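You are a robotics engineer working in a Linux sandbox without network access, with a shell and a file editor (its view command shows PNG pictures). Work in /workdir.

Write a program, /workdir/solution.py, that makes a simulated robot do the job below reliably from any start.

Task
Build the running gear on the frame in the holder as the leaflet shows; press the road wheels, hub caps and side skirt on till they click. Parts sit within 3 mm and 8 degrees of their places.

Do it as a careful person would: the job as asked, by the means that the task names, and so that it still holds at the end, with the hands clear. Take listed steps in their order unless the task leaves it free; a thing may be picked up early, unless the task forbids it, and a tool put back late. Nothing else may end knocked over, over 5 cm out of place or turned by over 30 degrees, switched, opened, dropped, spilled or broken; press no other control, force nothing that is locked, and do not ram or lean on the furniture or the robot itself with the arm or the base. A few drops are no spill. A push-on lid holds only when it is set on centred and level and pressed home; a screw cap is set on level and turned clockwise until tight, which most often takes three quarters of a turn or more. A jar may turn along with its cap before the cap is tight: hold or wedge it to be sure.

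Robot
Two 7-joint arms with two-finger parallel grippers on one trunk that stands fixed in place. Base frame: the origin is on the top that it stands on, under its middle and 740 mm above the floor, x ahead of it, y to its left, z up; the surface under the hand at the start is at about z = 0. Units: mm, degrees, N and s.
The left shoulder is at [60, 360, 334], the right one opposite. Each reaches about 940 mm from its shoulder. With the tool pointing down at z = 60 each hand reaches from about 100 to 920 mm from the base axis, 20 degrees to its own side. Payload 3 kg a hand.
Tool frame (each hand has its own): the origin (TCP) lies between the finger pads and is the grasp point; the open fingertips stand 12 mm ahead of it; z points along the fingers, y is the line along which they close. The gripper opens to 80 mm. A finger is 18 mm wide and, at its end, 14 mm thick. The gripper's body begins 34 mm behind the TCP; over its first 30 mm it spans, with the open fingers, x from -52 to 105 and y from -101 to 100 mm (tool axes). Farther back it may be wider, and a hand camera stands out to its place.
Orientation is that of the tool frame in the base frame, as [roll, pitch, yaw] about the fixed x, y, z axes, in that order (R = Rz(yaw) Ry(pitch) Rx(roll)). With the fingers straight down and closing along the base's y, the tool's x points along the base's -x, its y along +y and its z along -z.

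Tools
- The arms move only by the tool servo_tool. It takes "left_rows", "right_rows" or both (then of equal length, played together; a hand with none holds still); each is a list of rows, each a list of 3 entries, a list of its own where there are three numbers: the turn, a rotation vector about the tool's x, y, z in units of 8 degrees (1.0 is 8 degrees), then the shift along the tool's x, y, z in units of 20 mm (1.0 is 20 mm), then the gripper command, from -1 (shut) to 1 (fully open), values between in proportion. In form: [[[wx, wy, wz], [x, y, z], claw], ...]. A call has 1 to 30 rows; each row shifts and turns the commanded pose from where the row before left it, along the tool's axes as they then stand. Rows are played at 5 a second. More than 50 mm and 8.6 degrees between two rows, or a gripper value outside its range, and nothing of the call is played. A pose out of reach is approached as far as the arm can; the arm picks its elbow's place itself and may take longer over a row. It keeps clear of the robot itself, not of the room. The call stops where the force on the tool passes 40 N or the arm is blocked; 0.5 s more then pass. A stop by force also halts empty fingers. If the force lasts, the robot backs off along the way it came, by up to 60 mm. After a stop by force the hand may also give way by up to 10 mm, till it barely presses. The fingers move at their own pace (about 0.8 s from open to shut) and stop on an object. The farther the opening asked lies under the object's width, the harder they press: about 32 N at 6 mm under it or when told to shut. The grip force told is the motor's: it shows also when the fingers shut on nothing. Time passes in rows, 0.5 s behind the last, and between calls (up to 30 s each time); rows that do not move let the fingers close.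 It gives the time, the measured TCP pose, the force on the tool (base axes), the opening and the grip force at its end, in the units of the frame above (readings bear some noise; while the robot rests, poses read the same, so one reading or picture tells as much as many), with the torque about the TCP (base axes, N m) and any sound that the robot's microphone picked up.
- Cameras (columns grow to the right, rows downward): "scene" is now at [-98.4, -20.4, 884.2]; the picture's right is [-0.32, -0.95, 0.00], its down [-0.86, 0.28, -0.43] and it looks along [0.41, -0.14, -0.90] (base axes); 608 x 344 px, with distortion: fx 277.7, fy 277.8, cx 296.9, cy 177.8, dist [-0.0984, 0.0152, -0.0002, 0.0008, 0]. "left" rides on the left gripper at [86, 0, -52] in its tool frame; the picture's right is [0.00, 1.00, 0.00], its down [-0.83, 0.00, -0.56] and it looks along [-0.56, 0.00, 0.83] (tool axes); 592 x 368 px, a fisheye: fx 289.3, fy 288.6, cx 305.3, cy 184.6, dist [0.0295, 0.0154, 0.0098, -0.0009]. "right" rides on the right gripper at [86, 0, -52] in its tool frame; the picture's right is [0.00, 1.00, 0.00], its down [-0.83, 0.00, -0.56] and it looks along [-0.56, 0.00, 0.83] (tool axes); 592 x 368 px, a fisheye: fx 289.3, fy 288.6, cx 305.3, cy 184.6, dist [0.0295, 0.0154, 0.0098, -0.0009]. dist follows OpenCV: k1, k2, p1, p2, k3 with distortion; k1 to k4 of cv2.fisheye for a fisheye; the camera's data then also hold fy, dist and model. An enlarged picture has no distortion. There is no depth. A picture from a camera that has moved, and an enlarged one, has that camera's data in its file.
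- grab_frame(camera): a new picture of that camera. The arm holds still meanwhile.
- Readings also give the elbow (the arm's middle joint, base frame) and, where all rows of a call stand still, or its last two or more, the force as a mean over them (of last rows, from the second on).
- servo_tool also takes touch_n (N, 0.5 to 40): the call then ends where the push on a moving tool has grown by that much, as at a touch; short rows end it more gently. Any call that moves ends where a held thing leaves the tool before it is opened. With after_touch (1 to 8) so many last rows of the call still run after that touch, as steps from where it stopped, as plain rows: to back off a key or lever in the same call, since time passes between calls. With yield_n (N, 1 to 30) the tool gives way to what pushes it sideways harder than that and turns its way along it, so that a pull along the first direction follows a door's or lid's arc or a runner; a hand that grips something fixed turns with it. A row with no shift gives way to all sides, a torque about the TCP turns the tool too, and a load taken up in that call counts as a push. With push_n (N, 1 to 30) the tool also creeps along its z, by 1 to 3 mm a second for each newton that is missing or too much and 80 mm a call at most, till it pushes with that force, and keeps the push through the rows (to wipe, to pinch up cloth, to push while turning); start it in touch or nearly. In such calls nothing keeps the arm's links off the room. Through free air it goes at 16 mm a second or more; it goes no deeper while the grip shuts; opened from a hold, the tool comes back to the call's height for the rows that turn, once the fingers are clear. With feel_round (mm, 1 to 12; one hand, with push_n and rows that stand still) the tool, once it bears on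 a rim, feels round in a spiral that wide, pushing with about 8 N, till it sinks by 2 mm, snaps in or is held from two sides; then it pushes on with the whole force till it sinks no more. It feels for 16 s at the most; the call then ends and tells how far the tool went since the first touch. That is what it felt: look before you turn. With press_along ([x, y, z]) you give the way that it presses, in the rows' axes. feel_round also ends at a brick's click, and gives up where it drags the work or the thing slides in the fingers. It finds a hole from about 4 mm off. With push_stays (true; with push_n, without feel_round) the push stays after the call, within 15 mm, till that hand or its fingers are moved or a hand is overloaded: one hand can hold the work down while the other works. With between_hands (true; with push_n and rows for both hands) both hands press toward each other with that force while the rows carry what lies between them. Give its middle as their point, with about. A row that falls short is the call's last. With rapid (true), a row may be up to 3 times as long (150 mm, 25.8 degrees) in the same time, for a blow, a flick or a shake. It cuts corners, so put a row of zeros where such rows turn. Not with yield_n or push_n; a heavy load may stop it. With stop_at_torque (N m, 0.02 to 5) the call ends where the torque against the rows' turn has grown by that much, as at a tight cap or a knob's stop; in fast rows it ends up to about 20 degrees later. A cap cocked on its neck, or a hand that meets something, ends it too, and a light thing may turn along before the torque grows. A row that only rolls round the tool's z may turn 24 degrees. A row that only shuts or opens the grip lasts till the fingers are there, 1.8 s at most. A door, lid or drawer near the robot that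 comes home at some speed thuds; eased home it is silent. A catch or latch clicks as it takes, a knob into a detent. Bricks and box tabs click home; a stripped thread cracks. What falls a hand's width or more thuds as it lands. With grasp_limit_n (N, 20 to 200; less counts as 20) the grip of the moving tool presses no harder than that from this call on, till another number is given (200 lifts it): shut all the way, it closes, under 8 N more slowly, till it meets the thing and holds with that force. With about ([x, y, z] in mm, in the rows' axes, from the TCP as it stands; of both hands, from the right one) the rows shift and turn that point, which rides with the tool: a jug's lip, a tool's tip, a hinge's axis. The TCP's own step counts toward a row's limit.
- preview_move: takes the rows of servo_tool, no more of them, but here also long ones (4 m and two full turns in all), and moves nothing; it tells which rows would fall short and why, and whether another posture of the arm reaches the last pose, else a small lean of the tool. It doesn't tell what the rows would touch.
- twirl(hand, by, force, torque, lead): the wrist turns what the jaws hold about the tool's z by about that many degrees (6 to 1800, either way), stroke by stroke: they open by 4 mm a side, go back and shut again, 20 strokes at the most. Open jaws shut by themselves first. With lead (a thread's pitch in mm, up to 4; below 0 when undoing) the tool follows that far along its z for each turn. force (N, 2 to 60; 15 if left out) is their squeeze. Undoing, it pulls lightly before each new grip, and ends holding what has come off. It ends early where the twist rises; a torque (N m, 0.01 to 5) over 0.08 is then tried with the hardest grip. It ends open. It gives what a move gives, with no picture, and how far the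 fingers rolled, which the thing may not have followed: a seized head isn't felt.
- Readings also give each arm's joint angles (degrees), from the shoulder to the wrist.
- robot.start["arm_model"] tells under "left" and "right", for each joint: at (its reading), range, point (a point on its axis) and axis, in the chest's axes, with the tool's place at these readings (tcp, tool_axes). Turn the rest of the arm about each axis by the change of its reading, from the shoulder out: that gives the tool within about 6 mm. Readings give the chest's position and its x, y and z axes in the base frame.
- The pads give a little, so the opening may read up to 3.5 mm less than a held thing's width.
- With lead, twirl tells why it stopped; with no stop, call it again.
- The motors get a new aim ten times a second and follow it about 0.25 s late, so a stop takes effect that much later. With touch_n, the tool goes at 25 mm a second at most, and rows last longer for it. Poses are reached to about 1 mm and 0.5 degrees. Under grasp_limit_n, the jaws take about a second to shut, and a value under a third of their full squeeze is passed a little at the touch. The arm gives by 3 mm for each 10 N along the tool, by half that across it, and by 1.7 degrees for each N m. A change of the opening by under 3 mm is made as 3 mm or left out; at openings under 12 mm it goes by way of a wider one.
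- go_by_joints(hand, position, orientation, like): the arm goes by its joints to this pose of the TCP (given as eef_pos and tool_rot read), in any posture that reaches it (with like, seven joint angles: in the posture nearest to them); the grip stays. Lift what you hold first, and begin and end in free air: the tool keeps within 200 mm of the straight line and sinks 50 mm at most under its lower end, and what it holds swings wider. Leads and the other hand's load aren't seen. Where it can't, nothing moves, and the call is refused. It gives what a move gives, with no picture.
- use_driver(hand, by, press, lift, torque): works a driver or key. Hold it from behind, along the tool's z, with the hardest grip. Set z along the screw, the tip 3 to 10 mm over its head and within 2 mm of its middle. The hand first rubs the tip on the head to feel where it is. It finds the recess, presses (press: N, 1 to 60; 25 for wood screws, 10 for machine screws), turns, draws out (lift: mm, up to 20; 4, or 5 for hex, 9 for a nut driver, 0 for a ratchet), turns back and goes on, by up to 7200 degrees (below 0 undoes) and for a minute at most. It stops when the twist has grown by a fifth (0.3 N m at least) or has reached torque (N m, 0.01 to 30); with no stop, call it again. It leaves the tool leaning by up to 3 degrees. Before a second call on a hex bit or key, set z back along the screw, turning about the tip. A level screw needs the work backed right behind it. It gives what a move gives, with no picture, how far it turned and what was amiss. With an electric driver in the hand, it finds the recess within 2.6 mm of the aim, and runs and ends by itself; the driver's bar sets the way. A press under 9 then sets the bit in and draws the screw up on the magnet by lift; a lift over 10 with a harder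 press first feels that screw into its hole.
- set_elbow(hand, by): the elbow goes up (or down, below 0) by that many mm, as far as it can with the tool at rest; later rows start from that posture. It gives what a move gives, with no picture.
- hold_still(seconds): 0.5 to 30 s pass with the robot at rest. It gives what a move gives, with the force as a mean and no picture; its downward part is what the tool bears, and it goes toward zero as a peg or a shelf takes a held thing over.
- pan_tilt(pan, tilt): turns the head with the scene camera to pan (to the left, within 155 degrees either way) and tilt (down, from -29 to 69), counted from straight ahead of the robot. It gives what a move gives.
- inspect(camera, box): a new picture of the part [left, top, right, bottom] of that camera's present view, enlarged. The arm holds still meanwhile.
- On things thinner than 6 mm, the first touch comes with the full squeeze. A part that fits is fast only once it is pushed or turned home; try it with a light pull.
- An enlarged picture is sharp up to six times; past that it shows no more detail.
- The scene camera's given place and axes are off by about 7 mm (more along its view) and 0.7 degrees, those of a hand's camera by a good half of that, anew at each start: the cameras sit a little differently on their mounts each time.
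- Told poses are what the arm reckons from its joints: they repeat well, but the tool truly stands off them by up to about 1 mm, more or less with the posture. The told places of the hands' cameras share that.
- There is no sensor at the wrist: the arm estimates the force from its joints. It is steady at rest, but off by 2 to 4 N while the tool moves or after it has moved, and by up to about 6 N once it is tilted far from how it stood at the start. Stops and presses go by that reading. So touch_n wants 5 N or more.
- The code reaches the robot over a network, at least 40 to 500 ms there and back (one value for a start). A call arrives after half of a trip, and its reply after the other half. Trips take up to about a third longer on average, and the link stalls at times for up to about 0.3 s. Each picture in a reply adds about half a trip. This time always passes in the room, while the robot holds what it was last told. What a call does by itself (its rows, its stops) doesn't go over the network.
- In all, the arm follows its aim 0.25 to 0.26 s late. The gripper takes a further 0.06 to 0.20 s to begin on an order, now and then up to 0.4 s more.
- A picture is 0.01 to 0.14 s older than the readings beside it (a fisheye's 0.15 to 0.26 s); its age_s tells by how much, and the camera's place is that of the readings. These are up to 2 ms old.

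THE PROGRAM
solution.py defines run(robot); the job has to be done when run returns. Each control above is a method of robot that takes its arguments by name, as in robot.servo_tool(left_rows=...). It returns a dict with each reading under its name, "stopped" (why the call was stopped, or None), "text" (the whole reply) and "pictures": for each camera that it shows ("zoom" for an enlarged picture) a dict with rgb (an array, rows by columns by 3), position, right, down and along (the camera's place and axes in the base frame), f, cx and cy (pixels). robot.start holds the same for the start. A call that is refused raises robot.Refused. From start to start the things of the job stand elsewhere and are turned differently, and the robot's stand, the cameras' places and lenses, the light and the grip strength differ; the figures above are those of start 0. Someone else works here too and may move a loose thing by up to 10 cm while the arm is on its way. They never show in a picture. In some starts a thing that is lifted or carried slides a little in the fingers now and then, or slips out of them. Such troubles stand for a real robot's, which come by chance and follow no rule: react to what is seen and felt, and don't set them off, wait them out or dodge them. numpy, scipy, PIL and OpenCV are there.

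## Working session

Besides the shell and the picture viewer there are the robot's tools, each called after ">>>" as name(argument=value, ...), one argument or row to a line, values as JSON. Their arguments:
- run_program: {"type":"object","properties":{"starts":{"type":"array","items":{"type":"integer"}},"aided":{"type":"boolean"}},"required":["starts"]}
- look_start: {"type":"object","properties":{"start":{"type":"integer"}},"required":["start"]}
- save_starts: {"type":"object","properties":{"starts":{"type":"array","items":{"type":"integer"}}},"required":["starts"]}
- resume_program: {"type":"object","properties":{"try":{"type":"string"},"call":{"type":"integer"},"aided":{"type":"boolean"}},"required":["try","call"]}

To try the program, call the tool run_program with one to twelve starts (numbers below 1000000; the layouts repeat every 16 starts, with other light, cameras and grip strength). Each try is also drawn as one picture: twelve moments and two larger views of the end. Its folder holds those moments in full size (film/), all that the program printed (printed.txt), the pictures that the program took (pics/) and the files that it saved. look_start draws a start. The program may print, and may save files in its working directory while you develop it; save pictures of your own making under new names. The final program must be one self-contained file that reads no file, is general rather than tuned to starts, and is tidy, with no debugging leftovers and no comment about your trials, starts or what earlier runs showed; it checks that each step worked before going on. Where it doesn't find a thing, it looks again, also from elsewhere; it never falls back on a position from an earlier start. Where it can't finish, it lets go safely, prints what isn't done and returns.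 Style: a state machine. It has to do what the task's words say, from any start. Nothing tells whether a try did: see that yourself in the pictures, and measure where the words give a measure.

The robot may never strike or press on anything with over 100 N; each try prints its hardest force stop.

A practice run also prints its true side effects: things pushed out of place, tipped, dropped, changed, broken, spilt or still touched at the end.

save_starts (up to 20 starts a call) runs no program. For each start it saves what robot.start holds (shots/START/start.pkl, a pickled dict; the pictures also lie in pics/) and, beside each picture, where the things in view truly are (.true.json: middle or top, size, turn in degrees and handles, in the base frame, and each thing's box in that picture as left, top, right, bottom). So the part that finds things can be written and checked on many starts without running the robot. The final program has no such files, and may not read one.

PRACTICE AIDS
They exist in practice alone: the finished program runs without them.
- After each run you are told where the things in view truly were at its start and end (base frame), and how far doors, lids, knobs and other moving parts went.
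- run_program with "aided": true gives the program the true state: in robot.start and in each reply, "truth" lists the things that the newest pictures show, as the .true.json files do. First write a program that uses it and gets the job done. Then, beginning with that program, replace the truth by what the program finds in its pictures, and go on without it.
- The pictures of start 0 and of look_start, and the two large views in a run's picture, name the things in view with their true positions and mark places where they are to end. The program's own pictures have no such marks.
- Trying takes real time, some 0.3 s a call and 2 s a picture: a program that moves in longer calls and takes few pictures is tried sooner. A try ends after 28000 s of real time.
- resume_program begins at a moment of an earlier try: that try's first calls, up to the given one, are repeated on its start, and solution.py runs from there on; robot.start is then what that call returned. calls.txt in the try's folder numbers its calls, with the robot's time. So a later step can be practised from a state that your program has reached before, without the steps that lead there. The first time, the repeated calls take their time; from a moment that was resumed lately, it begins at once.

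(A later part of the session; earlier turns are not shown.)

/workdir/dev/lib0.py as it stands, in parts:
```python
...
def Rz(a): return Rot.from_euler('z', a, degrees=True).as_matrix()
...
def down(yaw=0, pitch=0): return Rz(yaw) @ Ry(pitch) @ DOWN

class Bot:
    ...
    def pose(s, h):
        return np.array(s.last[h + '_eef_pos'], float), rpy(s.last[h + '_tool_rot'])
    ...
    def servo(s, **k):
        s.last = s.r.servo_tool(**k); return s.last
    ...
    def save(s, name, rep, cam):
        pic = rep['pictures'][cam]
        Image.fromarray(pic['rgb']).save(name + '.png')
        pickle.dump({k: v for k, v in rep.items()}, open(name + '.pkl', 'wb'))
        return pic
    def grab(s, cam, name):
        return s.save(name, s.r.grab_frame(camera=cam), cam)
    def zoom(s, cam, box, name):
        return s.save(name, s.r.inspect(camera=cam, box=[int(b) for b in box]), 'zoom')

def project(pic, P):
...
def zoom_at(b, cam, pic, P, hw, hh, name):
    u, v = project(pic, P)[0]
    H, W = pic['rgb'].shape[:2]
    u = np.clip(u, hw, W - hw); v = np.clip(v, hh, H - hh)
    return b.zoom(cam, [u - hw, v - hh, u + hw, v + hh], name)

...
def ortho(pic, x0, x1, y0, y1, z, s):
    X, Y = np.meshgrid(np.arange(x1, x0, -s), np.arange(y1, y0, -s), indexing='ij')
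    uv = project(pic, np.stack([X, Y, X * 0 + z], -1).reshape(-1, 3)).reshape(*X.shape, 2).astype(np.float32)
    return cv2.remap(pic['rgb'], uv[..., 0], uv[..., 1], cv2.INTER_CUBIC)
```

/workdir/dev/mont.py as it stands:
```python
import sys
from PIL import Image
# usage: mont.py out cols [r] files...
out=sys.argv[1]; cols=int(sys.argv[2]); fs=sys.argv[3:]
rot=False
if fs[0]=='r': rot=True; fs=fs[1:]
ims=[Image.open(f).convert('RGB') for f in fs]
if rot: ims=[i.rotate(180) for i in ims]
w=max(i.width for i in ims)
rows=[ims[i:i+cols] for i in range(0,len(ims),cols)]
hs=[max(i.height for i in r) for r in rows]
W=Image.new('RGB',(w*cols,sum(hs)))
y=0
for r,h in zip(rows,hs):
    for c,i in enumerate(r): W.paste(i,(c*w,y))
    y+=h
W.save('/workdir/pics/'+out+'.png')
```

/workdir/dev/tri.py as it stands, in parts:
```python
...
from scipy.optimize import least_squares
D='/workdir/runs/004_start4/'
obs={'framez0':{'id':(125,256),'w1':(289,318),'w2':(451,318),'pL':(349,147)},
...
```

```bash
cd /workdir/runs/008_start5; cat printed.txt | grep -A2 -E 'PROBE|PRESS' | grep -v '^--' | sed 's/rot err//; s/stopped stopped in//; s/(the readings.*one//' | cut -c1-220; tail -1 printed.txt
```

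```text
PROBE 0 0
   TEXT ["stopped in row 17 (right hand): the force on the tool changed by as much as was asked; the commanded pose now lies on the row's line, as far along as the tool got"]
move right [368.5 -30.   29. ] -> [368.9 -29.3  31.1]  [ 0.   0.1 -0. ] F [0.1, -0.3, 1.1] gap 31.3  row 17 (right hand): the force on the tool changed by as much as was asked; the commanded pose now lies on the row's li
PROBE 1.5 0
   TEXT ["stopped in row 17 (right hand): the force on the tool changed by as much as was asked; the commanded pose now lies on the row's line, as far along as the tool got"]
move right [370. -30.  29.] -> [369.3 -29.9  31.1]  [0. 0. 0.] F [-0.1, -1.2, 0.3] gap 31.3  row 17 (right hand): the force on the tool changed by as much as was asked; the commanded pose now lies on the row's line, as f
PROBE 2.5 0
   TEXT ["stopped in row 9 (right hand): the force on the tool changed by as much as was asked; the commanded pose now lies on the row's line, as far along as the tool got"]
move right [371. -30.  29.] -> [370.3 -29.8  39.9]  [0. 0. 0.] F [0.2, -1.1, 1.1] gap 31.3  row 9 (right hand): the force on the tool changed by as much as was asked; the commanded pose now lies on the row's line, as far
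PROBE 3.5 0
   TEXT ["stopped in row 7 (right hand): the force on the tool changed by as much as was asked; the commanded pose now lies on the row's line, as far along as the tool got"]
move right [372. -30.  29.] -> [372.4 -30.   41.2]  [0. 0. 0.] F [0.6, -1.6, 0.2] gap 31.3  row 7 (right hand): the force on the tool changed by as much as was asked; the commanded pose now lies on the row's line, as far
PROBE 0 1.5
   TEXT ["stopped in row 9 (right hand): the force on the tool changed by as much as was asked; the commanded pose now lies on the row's line, as far along as the tool got"]
move right [368.5 -28.5  29. ] -> [368.9 -29.2  39.6]  [0. 0. 0.] F [0.9, -1.5, 0.0] gap 31.3  row 9 (right hand): the force on the tool changed by as much as was asked; the commanded pose now lies on the row's line, as 
PROBE 0 2.5
   TEXT ["stopped in row 8 (right hand): the force on the tool changed by as much as was asked; the commanded pose now lies on the row's line, as far along as the tool got"]
move right [368.5 -27.5  29. ] -> [368.5 -27.4  41.4]  [0. 0. 0.] F [-1.1, 0.2, 0.8] gap 31.3  row 8 (right hand): the force on the tool changed by as much as was asked; the commanded pose now lies on the row's line, as 
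PROBE 0 -2.5
   TEXT ["stopped in row 8 (right hand): the force on the tool changed by as much as was asked; the commanded pose now lies on the row's line, as far along as the tool got"]
move right [368.5 -32.5  29. ] -> [368.4 -32.6  41.2]  [0. 0. 0.] F [-2.2, 0.3, 1.3] gap 31.3  row 8 (right hand): the force on the tool changed by as much as was asked; the commanded pose now lies on the row's line, as 
PROBE 0 3.5
   TEXT ["stopped in row 7 (right hand): the force on the tool changed by as much as was asked; the commanded pose now lies on the row's line, as far along as the tool got"]
move right [368.5 -26.5  29. ] -> [368.5 -26.5  41.1]  [0. 0. 0.] F [-0.6, 0.3, -1.5] gap 31.3  row 7 (right hand): the force on the tool changed by as much as was asked; the commanded pose now lies on the row's line, as
PRESS 24
   [369.3, -29.3, 28.6] [-6.3, -9.0, 23.5] 70.9 ['heard: snap']
move right [369.3 -29.3  28.6] -> [369.  -29.4  28.5]  [-0.   0.1 -0. ] F [-0.5, -2.8, -0.2] gap 40.3 stopped None t 73.0
PROBE 0 0
move right [ 380.5 -149.    28. ] -> [ 380.8 -148.8   30.1]  [-0.   0.1  0.1] F [0.1, -1.0, 3.4] gap 26.5 stopped None t 98.4
move right [ 380.5 -149.    56. ] -> [ 380.2 -149.2   56.3]  [-0.   0.1  0.1] F [-1.2, -0.4, -2.8] gap 26.5 stopped None t 100.0
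PROBE 2 0
   TEXT ["stopped in row 14 (right hand): the force on the tool changed by as much as was asked; the commanded pose now lies on the row's line, as far along as the tool got"]
move right [ 382.5 -149.    28. ] -> [ 382.5 -148.9   45.7]  [-0.   0.1  0.1] F [1.2, -0.9, -0.7] gap 26.5  row 14 (right hand): the force on the tool changed by as much as was asked; the commanded pose now lies on the r
PROBE 3 0
   TEXT ["stopped in row 12 (right hand): the force on the tool changed by as much as was asked; the commanded pose now lies on the row's line, as far along as the tool got"]
move right [ 383.5 -149.    28. ] -> [ 383.6 -148.8   46.4]  [0. 0. 0.] F [-1.3, -1.5, -0.9] gap 26.5  row 12 (right hand): the force on the tool changed by as much as was asked; the commanded pose now lies on the row's 
PROBE 0 2
   TEXT ["stopped in row 13 (right hand): the force on the tool changed by as much as was asked; the commanded pose now lies on the row's line, as far along as the tool got"]
move right [ 380.5 -147.    28. ] -> [ 380.9 -147.7   45.2]  [0. 0. 0.] F [-1.2, -2.0, 0.6] gap 26.5  row 13 (right hand): the force on the tool changed by as much as was asked; the commanded pose now lies on the row's l
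PROBE 0 -3
   TEXT ["stopped in row 13 (right hand): the force on the tool changed by as much as was asked; the commanded pose now lies on the row's line, as far along as the tool got"]
move right [ 380.5 -152.    28. ] -> [ 380.3 -151.1   46.7]  [0. 0. 0.] F [0.1, -0.6, 0.9] gap 26.5  row 13 (right hand): the force on the tool changed by as much as was asked; the commanded pose now lies on the row's li
PRESS 15
   [381.2, -148.8, 30.0] [-0.1, -0.8, 14.3] 134.3 []
move right [ 381.2 -148.8   30. ] -> [ 381.2 -148.7   30. ]  [-0.2  0.1 -0. ] F [-0.2, -0.7, 0.1] gap 39.6 stopped None t 136.6
PROBE 0 0
   TEXT ["stopped in row 28 (left hand): the force on the tool changed by as much as was asked; the commanded pose now lies on the row's line, as far along as the tool got"]
move left [380.5 129.   28. ] -> [380.8 129.2  29.6]  [-0.1 -0.1  0.2] F [1.2, -2.6, 0.3] gap 27.2  row 28 (left hand): the force on the tool changed by as much as was asked; the commanded pose now lies on the row's line
PROBE 1.5 0
   TEXT ["stopped in row 28 (left hand): the force on the tool changed by as much as was asked; the commanded pose now lies on the row's line, as far along as the tool got"]
move left [382. 129.  28.] -> [381.3 129.5  29.8]  [0. 0. 0.] F [-1.3, -1.1, 0.0] gap 27.2  row 28 (left hand): the force on the tool changed by as much as was asked; the commanded pose now lies on the row's line, as far
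PROBE 2.5 0
   TEXT ["stopped in row 6 (left hand): the force on the tool changed by as much as was asked; the commanded pose now lies on the row's line, as far along as the tool got"]
move left [383. 129.  28.] -> [382.4 128.5  51.6]  [0. 0. 0.] F [0.6, -3.1, 1.5] gap 27.2  row 6 (left hand): the force on the tool changed by as much as was asked; the commanded pose now lies on the row's line, as far a
PROBE 0 1.5
   TEXT ["stopped in row 28 (left hand): the force on the tool changed by as much as was asked; the commanded pose now lies on the row's line, as far along as the tool got"]
move left [380.5 130.5  28. ] -> [381.4 129.8  30. ]  [ 0.  -0.1 -0. ] F [-0.5, -5.1, 1.3] gap 27.2  row 28 (left hand): the force on the tool changed by as much as was asked; the commanded pose now lies on the row's lin
PROBE 0 -2.5
   TEXT ["stopped in row 6 (left hand): the force on the tool changed by as much as was asked; the commanded pose now lies on the row's line, as far along as the tool got"]
move left [380.5 126.5  28. ] -> [380.4 128.   51.7]  [-0.   0.1  0. ] F [0.3, -0.7, 0.4] gap 27.2  row 6 (left hand): the force on the tool changed by as much as was asked; the commanded pose now lies on the row's line,
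PRESS 15
   [380.9, 128.8, 29.7] [-2.5, 1.3, 14.1] 201.3 []
move left [380.9 128.8  29.7] -> [380.8 128.9  29.6]  [ 0.1 -0.   0.1] F [-1.3, -0.3, -0.8] gap 40.1 stopped None t 203.1
PROBE 0 0
   TEXT ['stops so far: 1, the hardest at 40 N', "stopped in row 14 (left hand): the force on the tool changed by as much as was asked; the commanded pose now lies on the row's line, as far along as the tool got"]
move left [380.5 129.   40. ] -> [381.  129.4  45.8]  [ 0.1 -0.2  0.1] F [-1.4, -2.1, 0.1] gap 13.9  row 14 (left hand): the force on the tool changed by as much as was asked; the commanded pose now lies on the row's lin
PROBE 1.5 0
   TEXT ['stops so far: 1, the hardest at 40 N', "stopped in row 10 (left hand): the force on the tool changed by as much as was asked; the commanded pose now lies on the row's line, as far along as the tool got"]
move left [382. 129.  40.] -> [381.8 129.2  48.7]  [0. 0. 0.] F [-2.8, -0.6, 0.7] gap 13.9  row 10 (left hand): the force on the tool changed by as much as was asked; the commanded pose now lies on the row's line, as far
PROBE 2.5 0
   TEXT ['stops so far: 1, the hardest at 40 N', "stopped in row 9 (left hand): the force on the tool changed by as much as was asked; the commanded pose now lies on the row's line, as far along as the tool got"]
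move left [383. 129.  40.] -> [383.2 129.1  49.7]  [0. 0. 0.] F [-2.0, 0.3, 2.3] gap 13.9  row 9 (left hand): the force on the tool changed by as much as was asked; the commanded pose now lies on the row's line, as far a
PROBE 0 1.5
   TEXT ['stops so far: 1, the hardest at 40 N', "stopped in row 14 (left hand): the force on the tool changed by as much as was asked; the commanded pose now lies on the row's line, as far along as the tool got"]
move left [380.5 130.5  40. ] -> [381.  129.8  45.9]  [0. 0. 0.] F [0.2, -0.1, 1.6] gap 13.9  row 14 (left hand): the force on the tool changed by as much as was asked; the commanded pose now lies on the row's line, as f
PROBE 0 -2.5
   TEXT ['stops so far: 1, the hardest at 40 N', "stopped in row 8 (left hand): the force on the tool changed by as much as was asked; the commanded pose now lies on the row's line, as far along as the tool got"]
move left [380.5 126.5  40. ] -> [380.5 127.   51.2]  [-0.1 -0.1  0. ] F [-0.1, -0.2, 1.3] gap 13.9  row 8 (left hand): the force on the tool changed by as much as was asked; the commanded pose now lies on the row's line
PRESS 15
   [381.0, 129.1, 44.3] [-0.5, 3.3, 14.4] 253.8 ['heard: snap', 'stops so far: 1, the hardest at 40 N']
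PRESS 24
   [381.3, 129.0, 43.5] [-2.6, 0.9, 18.9] 256.7 ['stops so far: 1, the hardest at 40 N']
   TEXT ['stops so far: 1, the hardest at 40 N']
[('smooth idler', [380.0, 128.0, 23.0], -92.0, 0), ('toothed sprocket', [381.0, -149.0, 23.0], -75.0, 0), ('moulded track', [231.0, -29.0, 11.0], -76.0, 0), ('big road wheel', [321.0, 320.0, 14.0], -92.0, 0), ('big road wheel', [401.0, 317.0, 14.0], -92.0, 0), ('big road wheel', [481.0, 315.0, 14.0], -92.0, 0), ('big road wheel', [296.0, -298.0, 14.0], -120.0, 0), ('big road wheel', [365.0, -339.0, 14.0], -120.0, 0), ('big road wheel', [369.0, -30.0, 23.0], -120.0, 0), ('hub cap', [381.0, 129.0, 37.0], -135.0, 0), ('hub cap', [295.0, -381.0, 11.0], -120.0, 0), ('side skirt', [464.0, -3.0, 6.0], -84.0, 0), ('track side frame', [380.0, -10.0, 25.0], -90.0, 0), ('blue kitting tray', [402.0, 353.0, 7.0], -92.0, 0), ('leaflet', [644.0, -6.0, 133.0], -91.0, 0), ('blue kitting tray', [347.0, -370.0, 7.0], -120.0, 0)]
```

```bash
cd /workdir/runs/008_start5; cat printed.txt | grep -A9 -E 'PRESS' | grep -v '^--' | grep -v "TEXT \['stops so far: 1, the hardest at 40 N'\]" | sed 's/rot err//; s/stopped stopped in//; s/(the readings.*one//' | cut -c1-200; python3 ../../dev/mont.py a 4 r sp_pre.png sp_held.png id_pre.png id_held.png cap_pre.png cap_held.png sp_after.png cap_after.png; python3 -c "
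from PIL import Image
i=Image.open('/workdir/pics/a.png'); i.resize((i.width*3//4,i.height*3//4)).save('/workdir/pics/a.png')"
```

```text
PRESS 24
   [369.3, -29.3, 28.6] [-6.3, -9.0, 23.5] 70.9 ['heard: snap']
move right [369.3 -29.3  28.6] -> [369.  -29.4  28.5]  [-0.   0.1 -0. ] F [-0.5, -2.8, -0.2] gap 40.3 stopped None t 73.0
move right [369.3 -29.3 100. ] -> [368.4 -30.2  91. ]  [-0.   0.1 -0. ] F [-1.8, -1.6, -1.1] gap 40.3 stopped None t 74.9
move right [ 364 -421  120] -> [ 364.1 -420.5  120.3]  [-0.1  0.  -0.2] F [-0.8, -2.2, 0.1] gap 46.2 stopped None t 78.9
move right [ 364 -421   65] -> [ 363.7 -420.6   65.5]  [-0.1  0.  -0.2] F [-2.0, 0.1, 1.3] gap 46.2 stopped None t 80.5
move right [ 364 -421   20] -> [ 364.1 -421.    20.4]  [ 0.   0.1 -0.2] F [-1.6, -0.9, 0.8] gap 46.2 stopped None t 83.1
move right [ 364 -421   20] -> [ 364.1 -420.8   20.4]  [-0.1  0.1 -0.2] F [-1.6, -0.9, 0.7] gap 26.5 stopped None t 84.6
move right [ 364 -421  110] -> [ 363.7 -420.6  109.9]  [-0.3 -0.2 -0.1] F [0.3, -0.3, -2.3] gap 26.5 stopped None t 86.4
move right [ 380.5 -149.   100. ] -> [ 380.3 -148.2  101.7]  [-0.3  0.  -0. ] F [0.1, -1.7, -0.2] gap 26.5 stopped None t 90.0
PRESS 15
   [381.2, -148.8, 30.0] [-0.1, -0.8, 14.3] 134.3 []
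move right [ 381.2 -148.8   30. ] -> [ 381.2 -148.7   30. ]  [-0.2  0.1 -0. ] F [-0.2, -0.7, 0.1] gap 39.6 stopped None t 136.6
move right [ 381.2 -148.8  100. ] -> [ 380.8 -149.3   94.5]  [-0.1  0.1 -0. ] F [-1.8, -1.5, -1.7] gap 39.6 stopped None t 138.3
move right [ 400 -380  300] -> [ 400.6 -380.6  294.2]  [-0.  -0.   0.1] F [1.6, 0.4, -0.8] gap 39.6 stopped None t 141.9
move left [444 389 120] -> [444.  389.3 120.5]  [-0.1 -0.1  0.4] F [0.9, -0.2, 0.0] gap 46.1 stopped None t 145.2
move left [444 389  65] -> [443.5 389.7  65.1]  [-0.1 -0.1  0.1] F [-1.2, -1.8, -1.1] gap 46.1 stopped None t 146.6
move left [444 389  20] -> [443.7 389.3  20.2]  [-0.1 -0.1  0.2] F [0.5, -2.2, 0.0] gap 46.1 stopped None t 149.2
move left [444 389  20] -> [443.7 389.3  20.5]  [-0.1 -0.1  0.2] F [0.7, -2.2, 0.4] gap 27.2 stopped None t 150.5
move left [444 389 110] -> [443.5 389.2 110.4]  [-0.1 -0.1  0.2] F [1.6, 0.3, -2.5] gap 27.2 stopped None t 152.0
PRESS 15
   [380.9, 128.8, 29.7] [-2.5, 1.3, 14.1] 201.3 []
move left [380.9 128.8  29.7] -> [380.8 128.9  29.6]  [ 0.1 -0.   0.1] F [-1.3, -0.3, -0.8] gap 40.1 stopped None t 203.1
move left [380.9 128.8 100. ] -> [380.3 128.8  94.7]  [ 0.1 -0.  -0. ] F [0.4, -0.7, -1.6] gap 40.1 stopped None t 204.8
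move left [364 392 120] -> [362.9 391.8 115.3]  [ 0.2  0.1 -0.3] F [0.7, -2.9, -1.9] gap 34.2 stopped None t 208.0
move left [364 392  64] -> [363.6 391.8  59.1]  [ 0.1  0.3 -0.1] F [-0.5, -1.1, -2.0] gap 34.2 stopped None t 209.3
   TEXT ['stops so far: 1, the hardest at 40 N', 'stopped in row 4 (left hand): the force on the tool passed its limit at 40 N ']
move left [364 392  19] -> [362.7 391.6  18.2]  [ 0.   0.3 -0.1] F [-1.8, 0.2, -0.4] gap 34.2  row 4 (left hand): the force on the tool passed its limit at 40 N  t 212.1
move left [364 392  19] -> [364.3 392.5  19. ]  [-0.  -0.1 -0. ] F [-1.0, -1.7, -1.1] gap 13.9 stopped None t 213.8
PRESS 15
   [381.0, 129.1, 44.3] [-0.5, 3.3, 14.4] 253.8 ['heard: snap', 'stops so far: 1, the hardest at 40 N']
PRESS 24
   [381.3, 129.0, 43.5] [-2.6, 0.9, 18.9] 256.7 ['stops so far: 1, the hardest at 40 N']
move left [381.3 129.   43.5] -> [381.  129.   43.3]  [0.1 0.1 0. ] F [-0.1, -1.9, -1.7] gap 29.9 stopped None t 258.4
move left [381.3 129.  100. ] -> [380.1 128.3  92.4]  [ 0.1 -0.  -0. ] F [-1.6, -0.6, -1.2] gap 29.9 stopped None t 260.0
[('smooth idler', [380.0, 128.0, 23.0], -92.0, 0), ('toothed sprocket', [381.0, -149.0, 23.0], -75.0, 0), ('moulded track', [231.0, -29.0, 11.0], -76.0, 0), ('big road wheel', [321.0, 320.0, 14.0], -9
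```

View /workdir/pics/a.png

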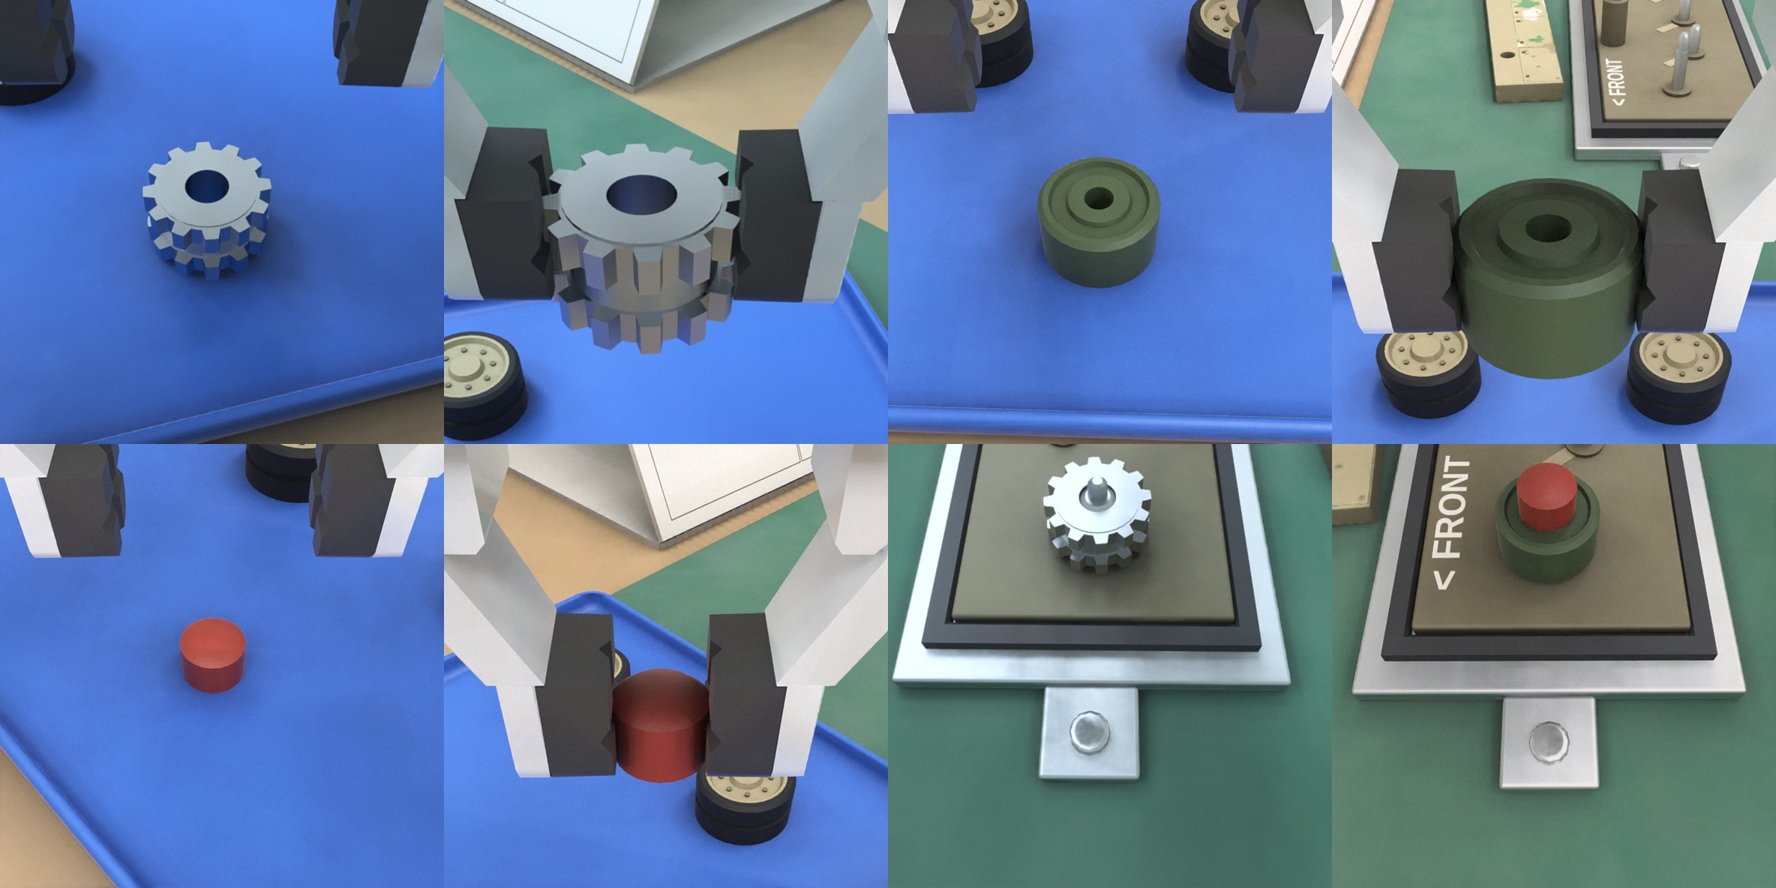

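```bash
cd /workdir; cat > dev/meas.py <<'EOF'
import sys; sys.path.insert(0,'/workdir/dev')
from lib0 import *
from scipy.optimize import least_squares
np.set_printoptions(suppress=True,linewidth=150,precision=2)
X,C,E=pickle.load(open('/workdir/dev/ba.pkl','rb'))
MOUNT=np.array([[0,1,0],[-.8267,0,-.5627],[-.5627,0,.8267]]) # rows: right, down, along in tool axes
def cal(pic,h,e=None):
    pic=dict(pic); A=np.stack([pic['right'],pic['down'],pic['along']],1); R=A@MOUNT
    c=C[h].copy(); c[2]+=2.5
    dR=R@Rot.from_rotvec(c[3:],degrees=True).as_matrix()@R.T
    pic['position']=pic['position']+R@c[:3]-np.array([.7,.6,0])
    if e is not None: pic['position']=pic['position']+e[:3]; dR=Rot.from_rotvec(e[3:],degrees=True).as_matrix()@dR
    for a in('right','down','along'): pic[a]=dR@pic[a]
    return pic
def load(run,name,h,e=None):
    p=pickle.load(open(f'/workdir/runs/{run}/{name}.pkl','rb'))['pictures']; return cal(list(p.values())[0],h,e)
def grid(im,x0,x1,y0,y1,s,st=10):
    im=im.copy();o=im.copy()
    for x in np.arange(np.ceil(x0/st)*st,x1,st): cv2.line(o,(0,round((x1-x)/s)),(im.shape[1],round((x1-x)/s)),(255,255,0),1)
    for y in np.arange(np.ceil(y0/st)*st,y1,st): cv2.line(o,(round((y1-y)/s),0),(round((y1-y)/s),im.shape[0]),(255,255,0),1)
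    return cv2.addWeighted(im,.75,o,.25,0)
def tri(obs):
    r=least_squares(lambda P:np.concatenate([project(p,P)[0]-uv for p,uv in obs]),[400,0,10.]); return r.x,r.fun
if __name__=='__main__':
    R5='005_start4'
    z={k:load(R5,f'z{k}','right' if k<12 else 'left',E[k]) for k in range(19)}
    # straight edges along y: x and z from two yaw-0 views plus the yaw 90 views
    def prof(p,zz,y):
        xs=np.arange(320,440,.1); uv=project(p,np.stack([xs,xs*0+y,xs*0+zz],-1)).astype(np.float32)
        v=cv2.remap(p['rgb'].astype(np.float32),uv[None,:,0],uv[None,:,1],cv2.INTER_LINEAR)[0].sum(1)
        g=np.convolve(np.gradient(v),np.ones(5),'same'); 
        return [(round(xs[i]-380,1),int(g[i])) for i in range(3,len(g)-3) if abs(g[i])>25 and abs(g[i])==np.abs(g[i-3:i+4]).max()]
    for zz in (8,14):
      for k,y in ((1,-10),(9,30),(9,-10),(5,-10),(11,-10)): print(zz,k,prof(z[k],zz,y))
    ims=[grid(ortho(z[k],320,440,-200,180,14,.25),320,440,-200,180,.25) for k in (0,11,16)]
    Image.fromarray(np.vstack(ims)).save('/workdir/pics/a.png')
EOF
python3 dev/meas.py
```

```text
8 1 [(np.float64(-51.1), 279), (np.float64(-50.3), -70), (np.float64(-43.9), -315), (np.float64(-38.3), -95), (np.float64(-37.7), 108), (np.float64(-37.2), -71), (np.float64(-36.5), 132), (np.float64(39.2), -80), (np.float64(45.7), 150), (np.float64(49.5), -142)]
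8 9 [(np.float64(-50.6), 313), (np.float64(-45.0), -374), (np.float64(-39.9), -125), (np.float64(-38.6), 187), (np.float64(37.5), -126), (np.float64(38.9), 84), (np.float64(44.0), 277), (np.float64(49.9), -228)]
8 9 [(np.float64(-50.6), 332), (np.float64(-45.0), -364), (np.float64(-39.9), -117), (np.float64(-38.6), 197), (np.float64(37.5), -130), (np.float64(38.9), 67), (np.float64(44.1), 248), (np.float64(49.9), -240)]
8 5 [(np.float64(-50.6), 260), (np.float64(-45.0), -338), (np.float64(-39.8), -106), (np.float64(-38.6), 198), (np.float64(37.6), -152), (np.float64(39.0), 76), (np.float64(44.1), 247), (np.float64(49.9), -193)]
8 11 [(np.float64(-50.8), 285), (np.float64(-44.7), -297), (np.float64(-39.5), -108), (np.float64(-38.2), 155), (np.float64(37.1), -126), (np.float64(38.5), 83), (np.float64(43.6), 240), (np.float64(49.7), -178)]
14 1 [(np.float64(-51.5), 286), (np.float64(-50.7), -72), (np.float64(-44.6), -310), (np.float64(-39.2), -97), (np.float64(-38.6), 110), (np.float64(-38.1), -71), (np.float64(-37.5), 137), (np.float64(35.5), -83), (np.float64(41.7), 153), (np.float64(45.4), -149)]
14 9 [(np.float64(-48.5), 322), (np.float64(-43.2), -385), (np.float64(-38.2), -127), (np.float64(-37.0), 197), (np.float64(35.9), -128), (np.float64(37.2), 79), (np.float64(42.2), 304), (np.float64(47.8), -227)]
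14 9 [(np.float64(-48.5), 343), (np.float64(-43.1), -391), (np.float64(-38.2), -126), (np.float64(-37.0), 213), (np.float64(36.0), -134), (np.float64(37.3), 75), (np.float64(42.2), 269), (np.float64(47.7), -229)]
14 5 [(np.float64(-48.6), 261), (np.float64(-43.2), -319), (np.float64(-38.3), -102), (np.float64(-37.0), 199), (np.float64(36.0), -162), (np.float64(37.3), 86), (np.float64(42.2), 253), (np.float64(47.7), -183)]
14 11 [(np.float64(-49.2), 274), (np.float64(-43.6), -289), (np.float64(-38.5), -107), (np.float64(-37.2), 157), (np.float64(35.8), -124), (np.float64(37.2), 79), (np.float64(42.2), 245), (np.float64(48.2), -187)]
```

View /workdir/pics/a.png

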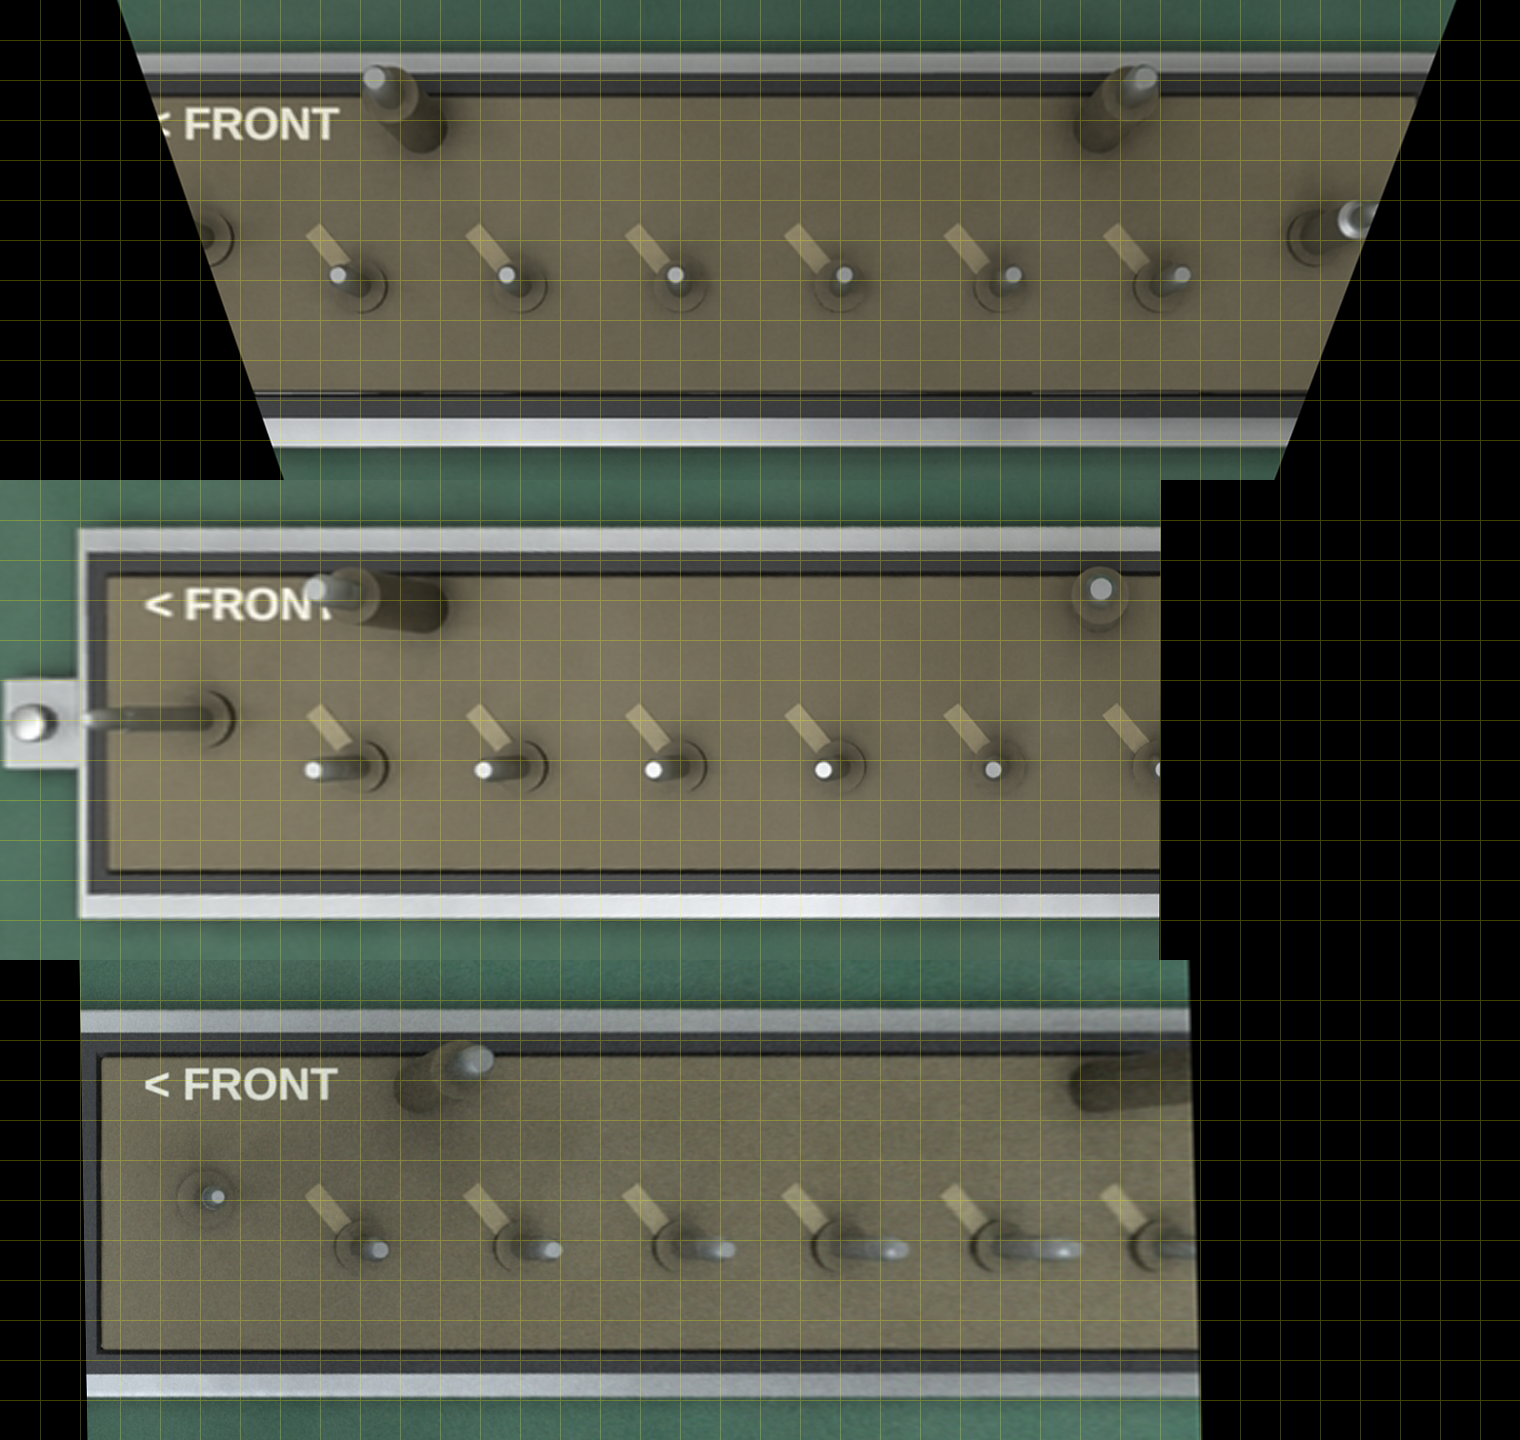

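```bash
cd /workdir; cat > /tmp/a.py <<'EOF'
import sys; sys.path.insert(0,'/workdir/dev')
from meas import *
p=load('006_start4','side1','left')
X,Z=np.meshgrid(np.arange(760,200,-.7),np.arange(330,-20,-.7))
def sec(p,y):
    uv=project(p,np.stack([X,X*0+y,Z],-1).reshape(-1,3)).reshape(*X.shape,2).astype(np.float32)
    im=cv2.remap(p['rgb'],uv[...,0],uv[...,1],cv2.INTER_CUBIC)
    for x in range(200,760,50): cv2.line(im,(round((760-x)/.7),0),(round((760-x)/.7),600),(255,255,0),1); cv2.putText(im,str(x),(round((760-x)/.7)+2,12),0,.4,(255,0,0))
    for z in range(0,330,50): cv2.line(im,(0,round((330-z)/.7)),(900,round((330-z)/.7)),(255,255,0),1); cv2.putText(im,str(z),(2,round((330-z)/.7)-2),0,.4,(255,0,0))
    return im
a=np.hstack([sec(p,-220),sec(p,-100)])
def rot_ortho(p,c,yaw,z,L=170,W=35,s=.22):
    v,u=np.meshgrid(np.arange(L,-L,-s),np.arange(W,-W,-s))
    P=np.stack([u,v,u*0],-1).reshape(-1,3)@Rz(yaw+90).T+[c[0],c[1],z]
    uv=project(p,P).reshape(*u.shape,2).astype(np.float32)
    return grid(cv2.remap(p['rgb'],uv[...,0],uv[...,1],cv2.INTER_CUBIC),-W,W,-L,L,s)
b=[rot_ortho(load('004_start4','skirtz','right'),(497,62),-95,11),rot_ortho(load('004_start4','trackz','right'),(199,-12),113,19.5),rot_ortho(load('004_start4','trackz2','right'),(199,-12),113,20.5)]
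b=np.vstack(b); W=max(a.shape[1],b.shape[1])
pad=lambda i:np.pad(i,((0,0),(0,W-i.shape[1]),(0,0)))
Image.fromarray(np.vstack([pad(a),pad(b)])).save('/workdir/pics/a.png')
EOF
python3 /tmp/a.py
```

```text
(no output)
```

View /workdir/pics/a.png

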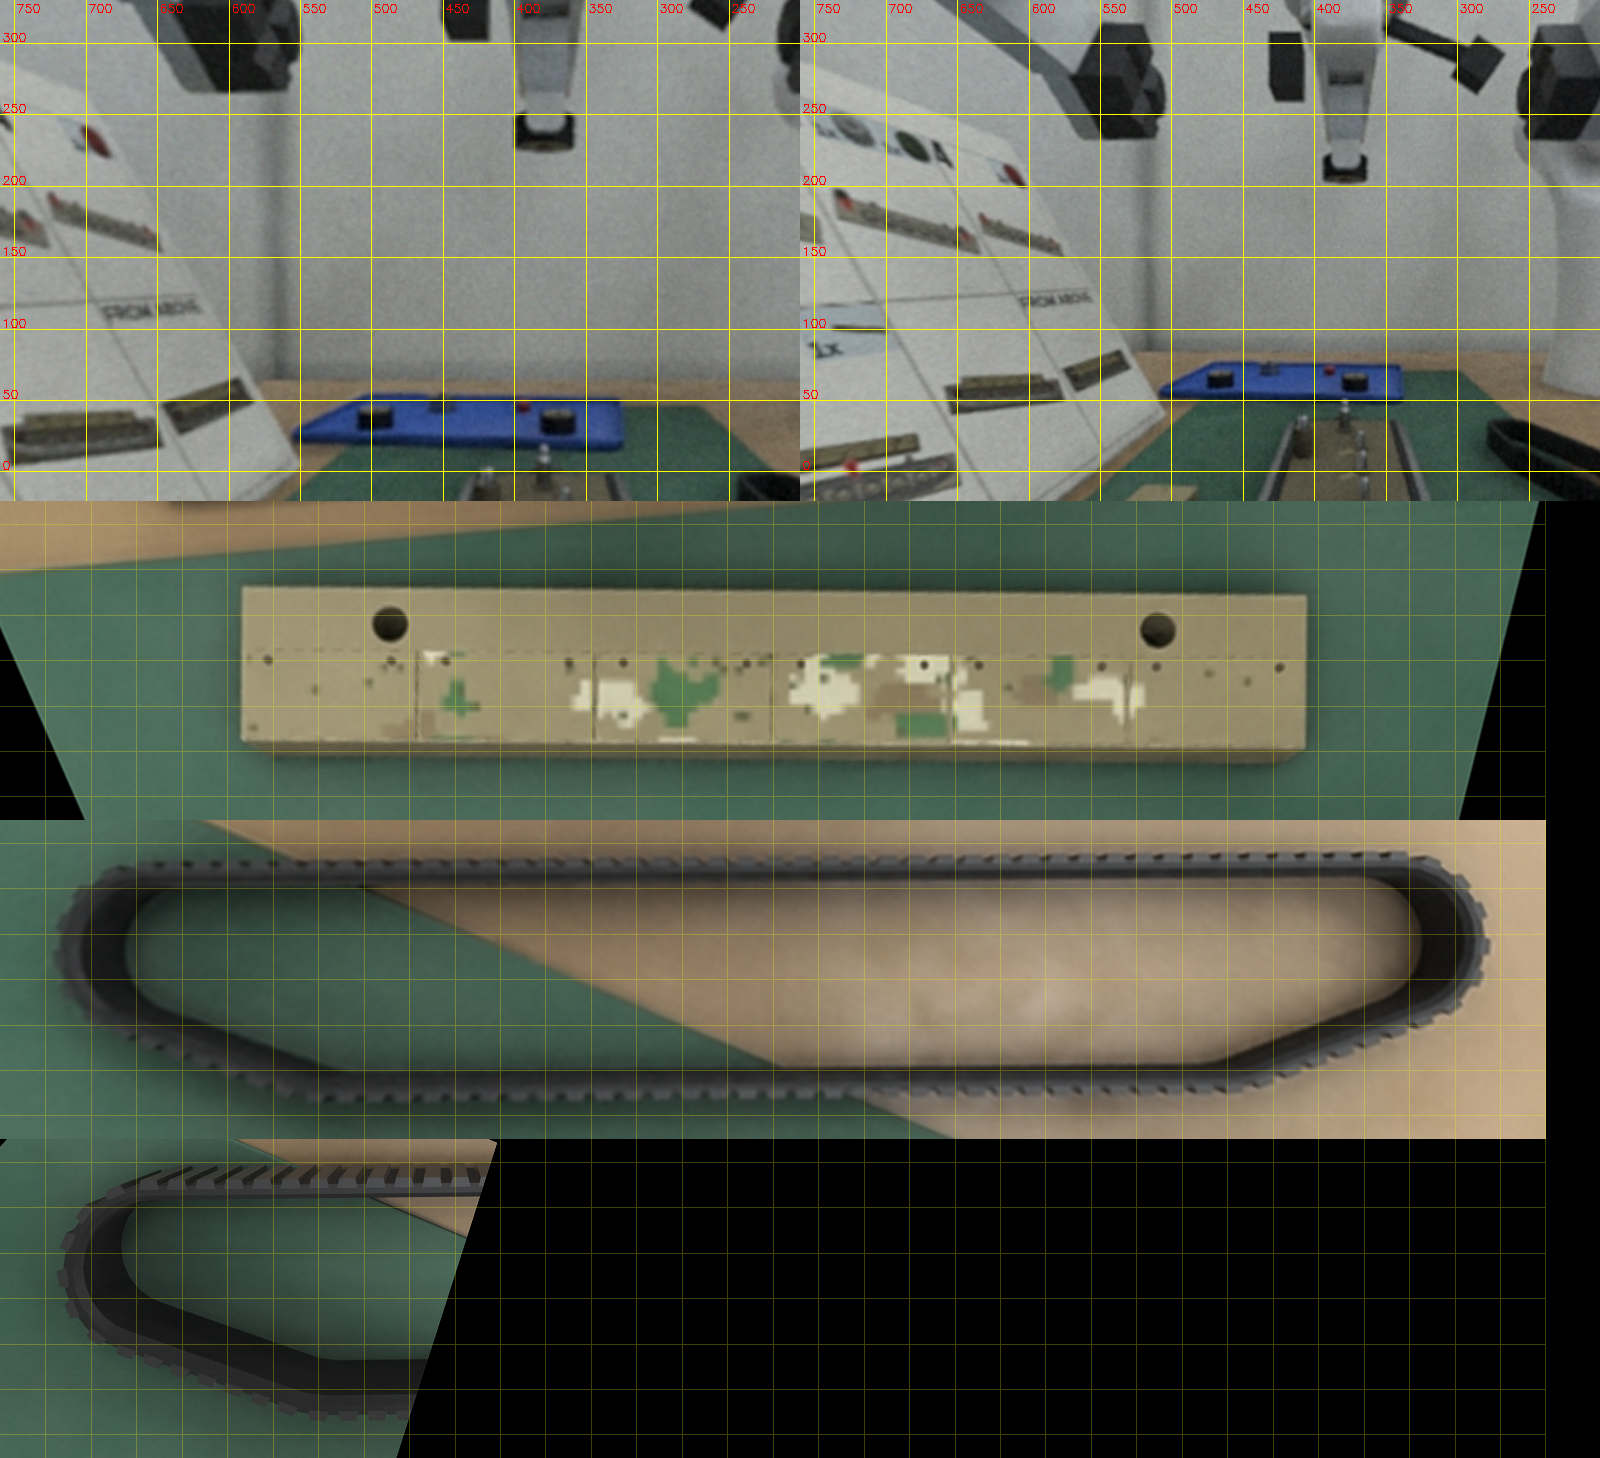

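```bash
cd /workdir && cat > dev/e6.py <<'EOF'
class Arm:
    def __init__(s, b, h):
        s.b, s.h = b, h; s.p, s.R = b.pose(h); s.yaw = 0.; s.lean = 0.; s.claw = 1.
    def go(s, *pts, step=45., turn=8., gap=None, tag='', **k):
        if gap is not None: s.claw = gap / 40 - 1
        rows = []; p, R, yaw, lean = s.p, s.R, s.yaw, s.lean
        for t in pts:
            q = np.array(t[:3], float); y1 = t[3] if len(t) > 3 else yaw; l1 = t[4] if len(t) > 4 else lean
            n = int(max(1, np.ceil(np.linalg.norm(q - p) / step), np.ceil(np.hypot(y1 - yaw, l1 - lean) / turn)))
            d = (q - p) / n
            for i in range(1, n + 1):
                R1 = down(yaw + (y1 - yaw) * i / n, lean + (l1 - lean) * i / n)
                rows.append([(Rot.from_matrix(R.T @ R1).as_rotvec(degrees=True) / 8).tolist(), (R.T @ d / 20).tolist(), s.claw]); R = R1
            p, yaw, lean = q, y1, l1
        for i in range(0, len(rows), 30):
            r = s.b.servo(**{s.h + '_rows': rows[i:i + 30]}, **k)
            if r['stopped']: break
        s.p, s.R, s.yaw, s.lean = p, R, yaw, lean
        q, Q = s.b.pose(s.h)
        print(tag, s.h[0], np.round(p, 1), yaw, '->', np.round(q - p, 1), np.round(Rot.from_matrix(R.T @ Q).as_rotvec(degrees=True), 1), 'F', r[s.h + '_force'], 'M', r[s.h + '_moment'], 'gap', r[s.h + '_finger_gap'], 't', r['time'], 'q', np.round(r[s.h + '_joint angles']).astype(int), [l[:150] for l in r['text'].split('\n') if not l.startswith(('left_', 'right_', 'left joints', 'right joints', 'time', 'chest', 'head p', 'stops so'))])
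        if r['stopped'] and 'limit' in r['stopped']: s.p, s.R = q, Q
        elif r['stopped']: s.p[2] = q[2]
        elif not k and abs(q[2] - p[2]) > 1.5: s.p[2] = q[2]
        return r
    def up(s, z, **k): return s.go((s.p[0], s.p[1], z), **k)
    def push(s, n, rows=8):
        r = s.b.servo(**{s.h + '_rows': [[[0,0,0],[0,0,0],s.claw]] * rows}, push_n=n)
        print('PUSH', n, r[s.h + '_eef_pos'], r[s.h + '_tool_rot'], r[s.h + '_force'], r['time'], r.get('heard'), r['stopped'])
        s.p[2] = r[s.h + '_eef_pos'][2] - n * .33
        return r
def truth(robot, name):
    t = [t for t in robot.grab_frame(camera='scene')['truth'] if name in t['name']]
    print('TRUTH', [(x['name'], x['centre'], x['yaw'], x['tilt']) for x in t]); return t
def run(robot):
    b = Bot(robot); L, R = Arm(b, 'left'), Arm(b, 'right')
    R.go((400, -360, 300)); L.go((400, 360, 300))
    def part(A, P, tgt, ztop, yaw, push, name):
        A.go((*P, 80, yaw), (*P, 50), gap=48); A.up(20, step=15); A.up(20, gap=0)
        A.go((*P, 80), (*tgt, 80, yaw), (*tgt, ztop + 19))
        b.grab(A.h, name + '_hov'); b.zoom(A.h, [225, 208, 385, 368], name + '_hovz')
        A.up(29, step=2, touch_n=10)
        if push: A.push(push)
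        b.zoom(A.h, [225, 208, 385, 368], name + '_seatz')
        A.up(A.p[2] + (push * .33), gap=39); A.up(80)
    part(R, (417, -294), (369, -110), 26, 90, 25, 'w6')
    part(R, (464, -362), (381, -149), 37, 90, 0, 'sp')
    R.go((400, -360, 300))
    part(L, (388, 259), (369, 90), 26, -90, 25, 'w1')
    part(L, (423, 333), (381, 129), 37, -90, 0, 'id')
    # hand profile
    L.go((400, 200, 150, -90, -56)); R.go((380, -150, 150, 90))
    pic = b.grab('left', 'prof'); b.zoom('left', [190, 40, 420, 270], 'profz')
    R.go((400, -360, 300)); L.go((400, 200, 200, -90, 0))
    # track, half turn
    t = truth(robot, 'track')[0]; c = np.array(t['centre'][:2]); yaw = t['yaw'] - 360
    L.go((300, 60, 160, 0), gap=70); b.grab('left', 'tr_look')
    L.go((*(c + [20, 0]), 150, -135), (*c, 100, yaw)); b.grab('left', 'tr_pre')
    L.up(50); L.up(16, step=10); L.up(16, gap=0); b.grab('left', 'tr_held0')
    L.up(80); L.go((330, 0, 80), (330, 0, 80, -90), (374, -10, 80)); L.up(62)
    b.grab('left', 'tr_hov'); b.zoom('left', [121, 0, 489, 368], 'tr_hovz')
    pic = b.grab('scene', 'tr_scene'); zoom_at(b, 'scene', pic, [380, -10, 30], 70, 70, 'tr_scenez')
    truth(robot, 'track')
    for dx, dy, dyaw in [(0, 0, 0), (1.5, 0, 0), (0, 1.5, 0), (0, -1.5, 0), (0, 0, .6), (0, 0, 0)]:
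        L.go((374 + dx, -10 + dy, 50, -90 + dyaw), step=10); L.up(27, step=1.5, touch_n=7, tag=f'PROBE {dx} {dy} {dyaw}')
        if (dx, dy, dyaw) != (0, 0, 0) or L.n == 0: L.up(50, step=10)
        L.n += 1
    L.up(L.p[2], gap=62); L.up(120); b.grab('left', 'tr_after'); truth(robot, 'track')
    # skirt: slide by its top, then grip
    t = truth(robot, 'skirt')[0]; c = np.array(t['centre'][:2]); yaw = t['yaw'] - 90
    L.go((470, c[1], 130, 0), gap=80); b.grab('left', 'sk_look')
    L.go((*c, 60, yaw)); L.up(30); L.up(18, step=1.5, touch_n=6)
    z = b.pose('left')[0][2]
    L.go((466, c[1], z - 2.5, 0), step=4, turn=1); L.up(60); L.go((440, c[1], 130, 0)); b.grab('left', 'sk_look2')
    t = truth(robot, 'skirt')[0]; c = np.array(t['centre'][:2]); yaw = t['yaw'] - 360
    if abs(c[0] - 466) > 5: return
    L.go((400, c[1], 130, yaw), gap=40); L.go((*c, 130), (*c, 50)); b.grab('left', 'sk_pre'); L.up(15.5, step=3, touch_n=7); L.up(15.5, gap=0)
    b.grab('left', 'sk_held0'); b.grab('scene', 'sk_scene')
    L.up(80); L.go((400, -10, 80), (400, -10, 80, -90)); L.up(62)
    b.grab('left', 'sk_hov'); b.zoom('left', [121, 0, 489, 368], 'sk_hovz')
    t = truth(robot, 'skirt')[0]
    L.up(44, step=1, touch_n=7); L.push(15); L.push(28); b.grab('left', 'sk_seat')
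    L.up(L.p[2] + 9, gap=42); L.up(130); b.grab('left', 'sk_after'); truth(robot, 'skirt')
Arm.n = 0
EOF
cat dev/lib0.py dev/e6.py > solution.py
```

```text
(no output)
```

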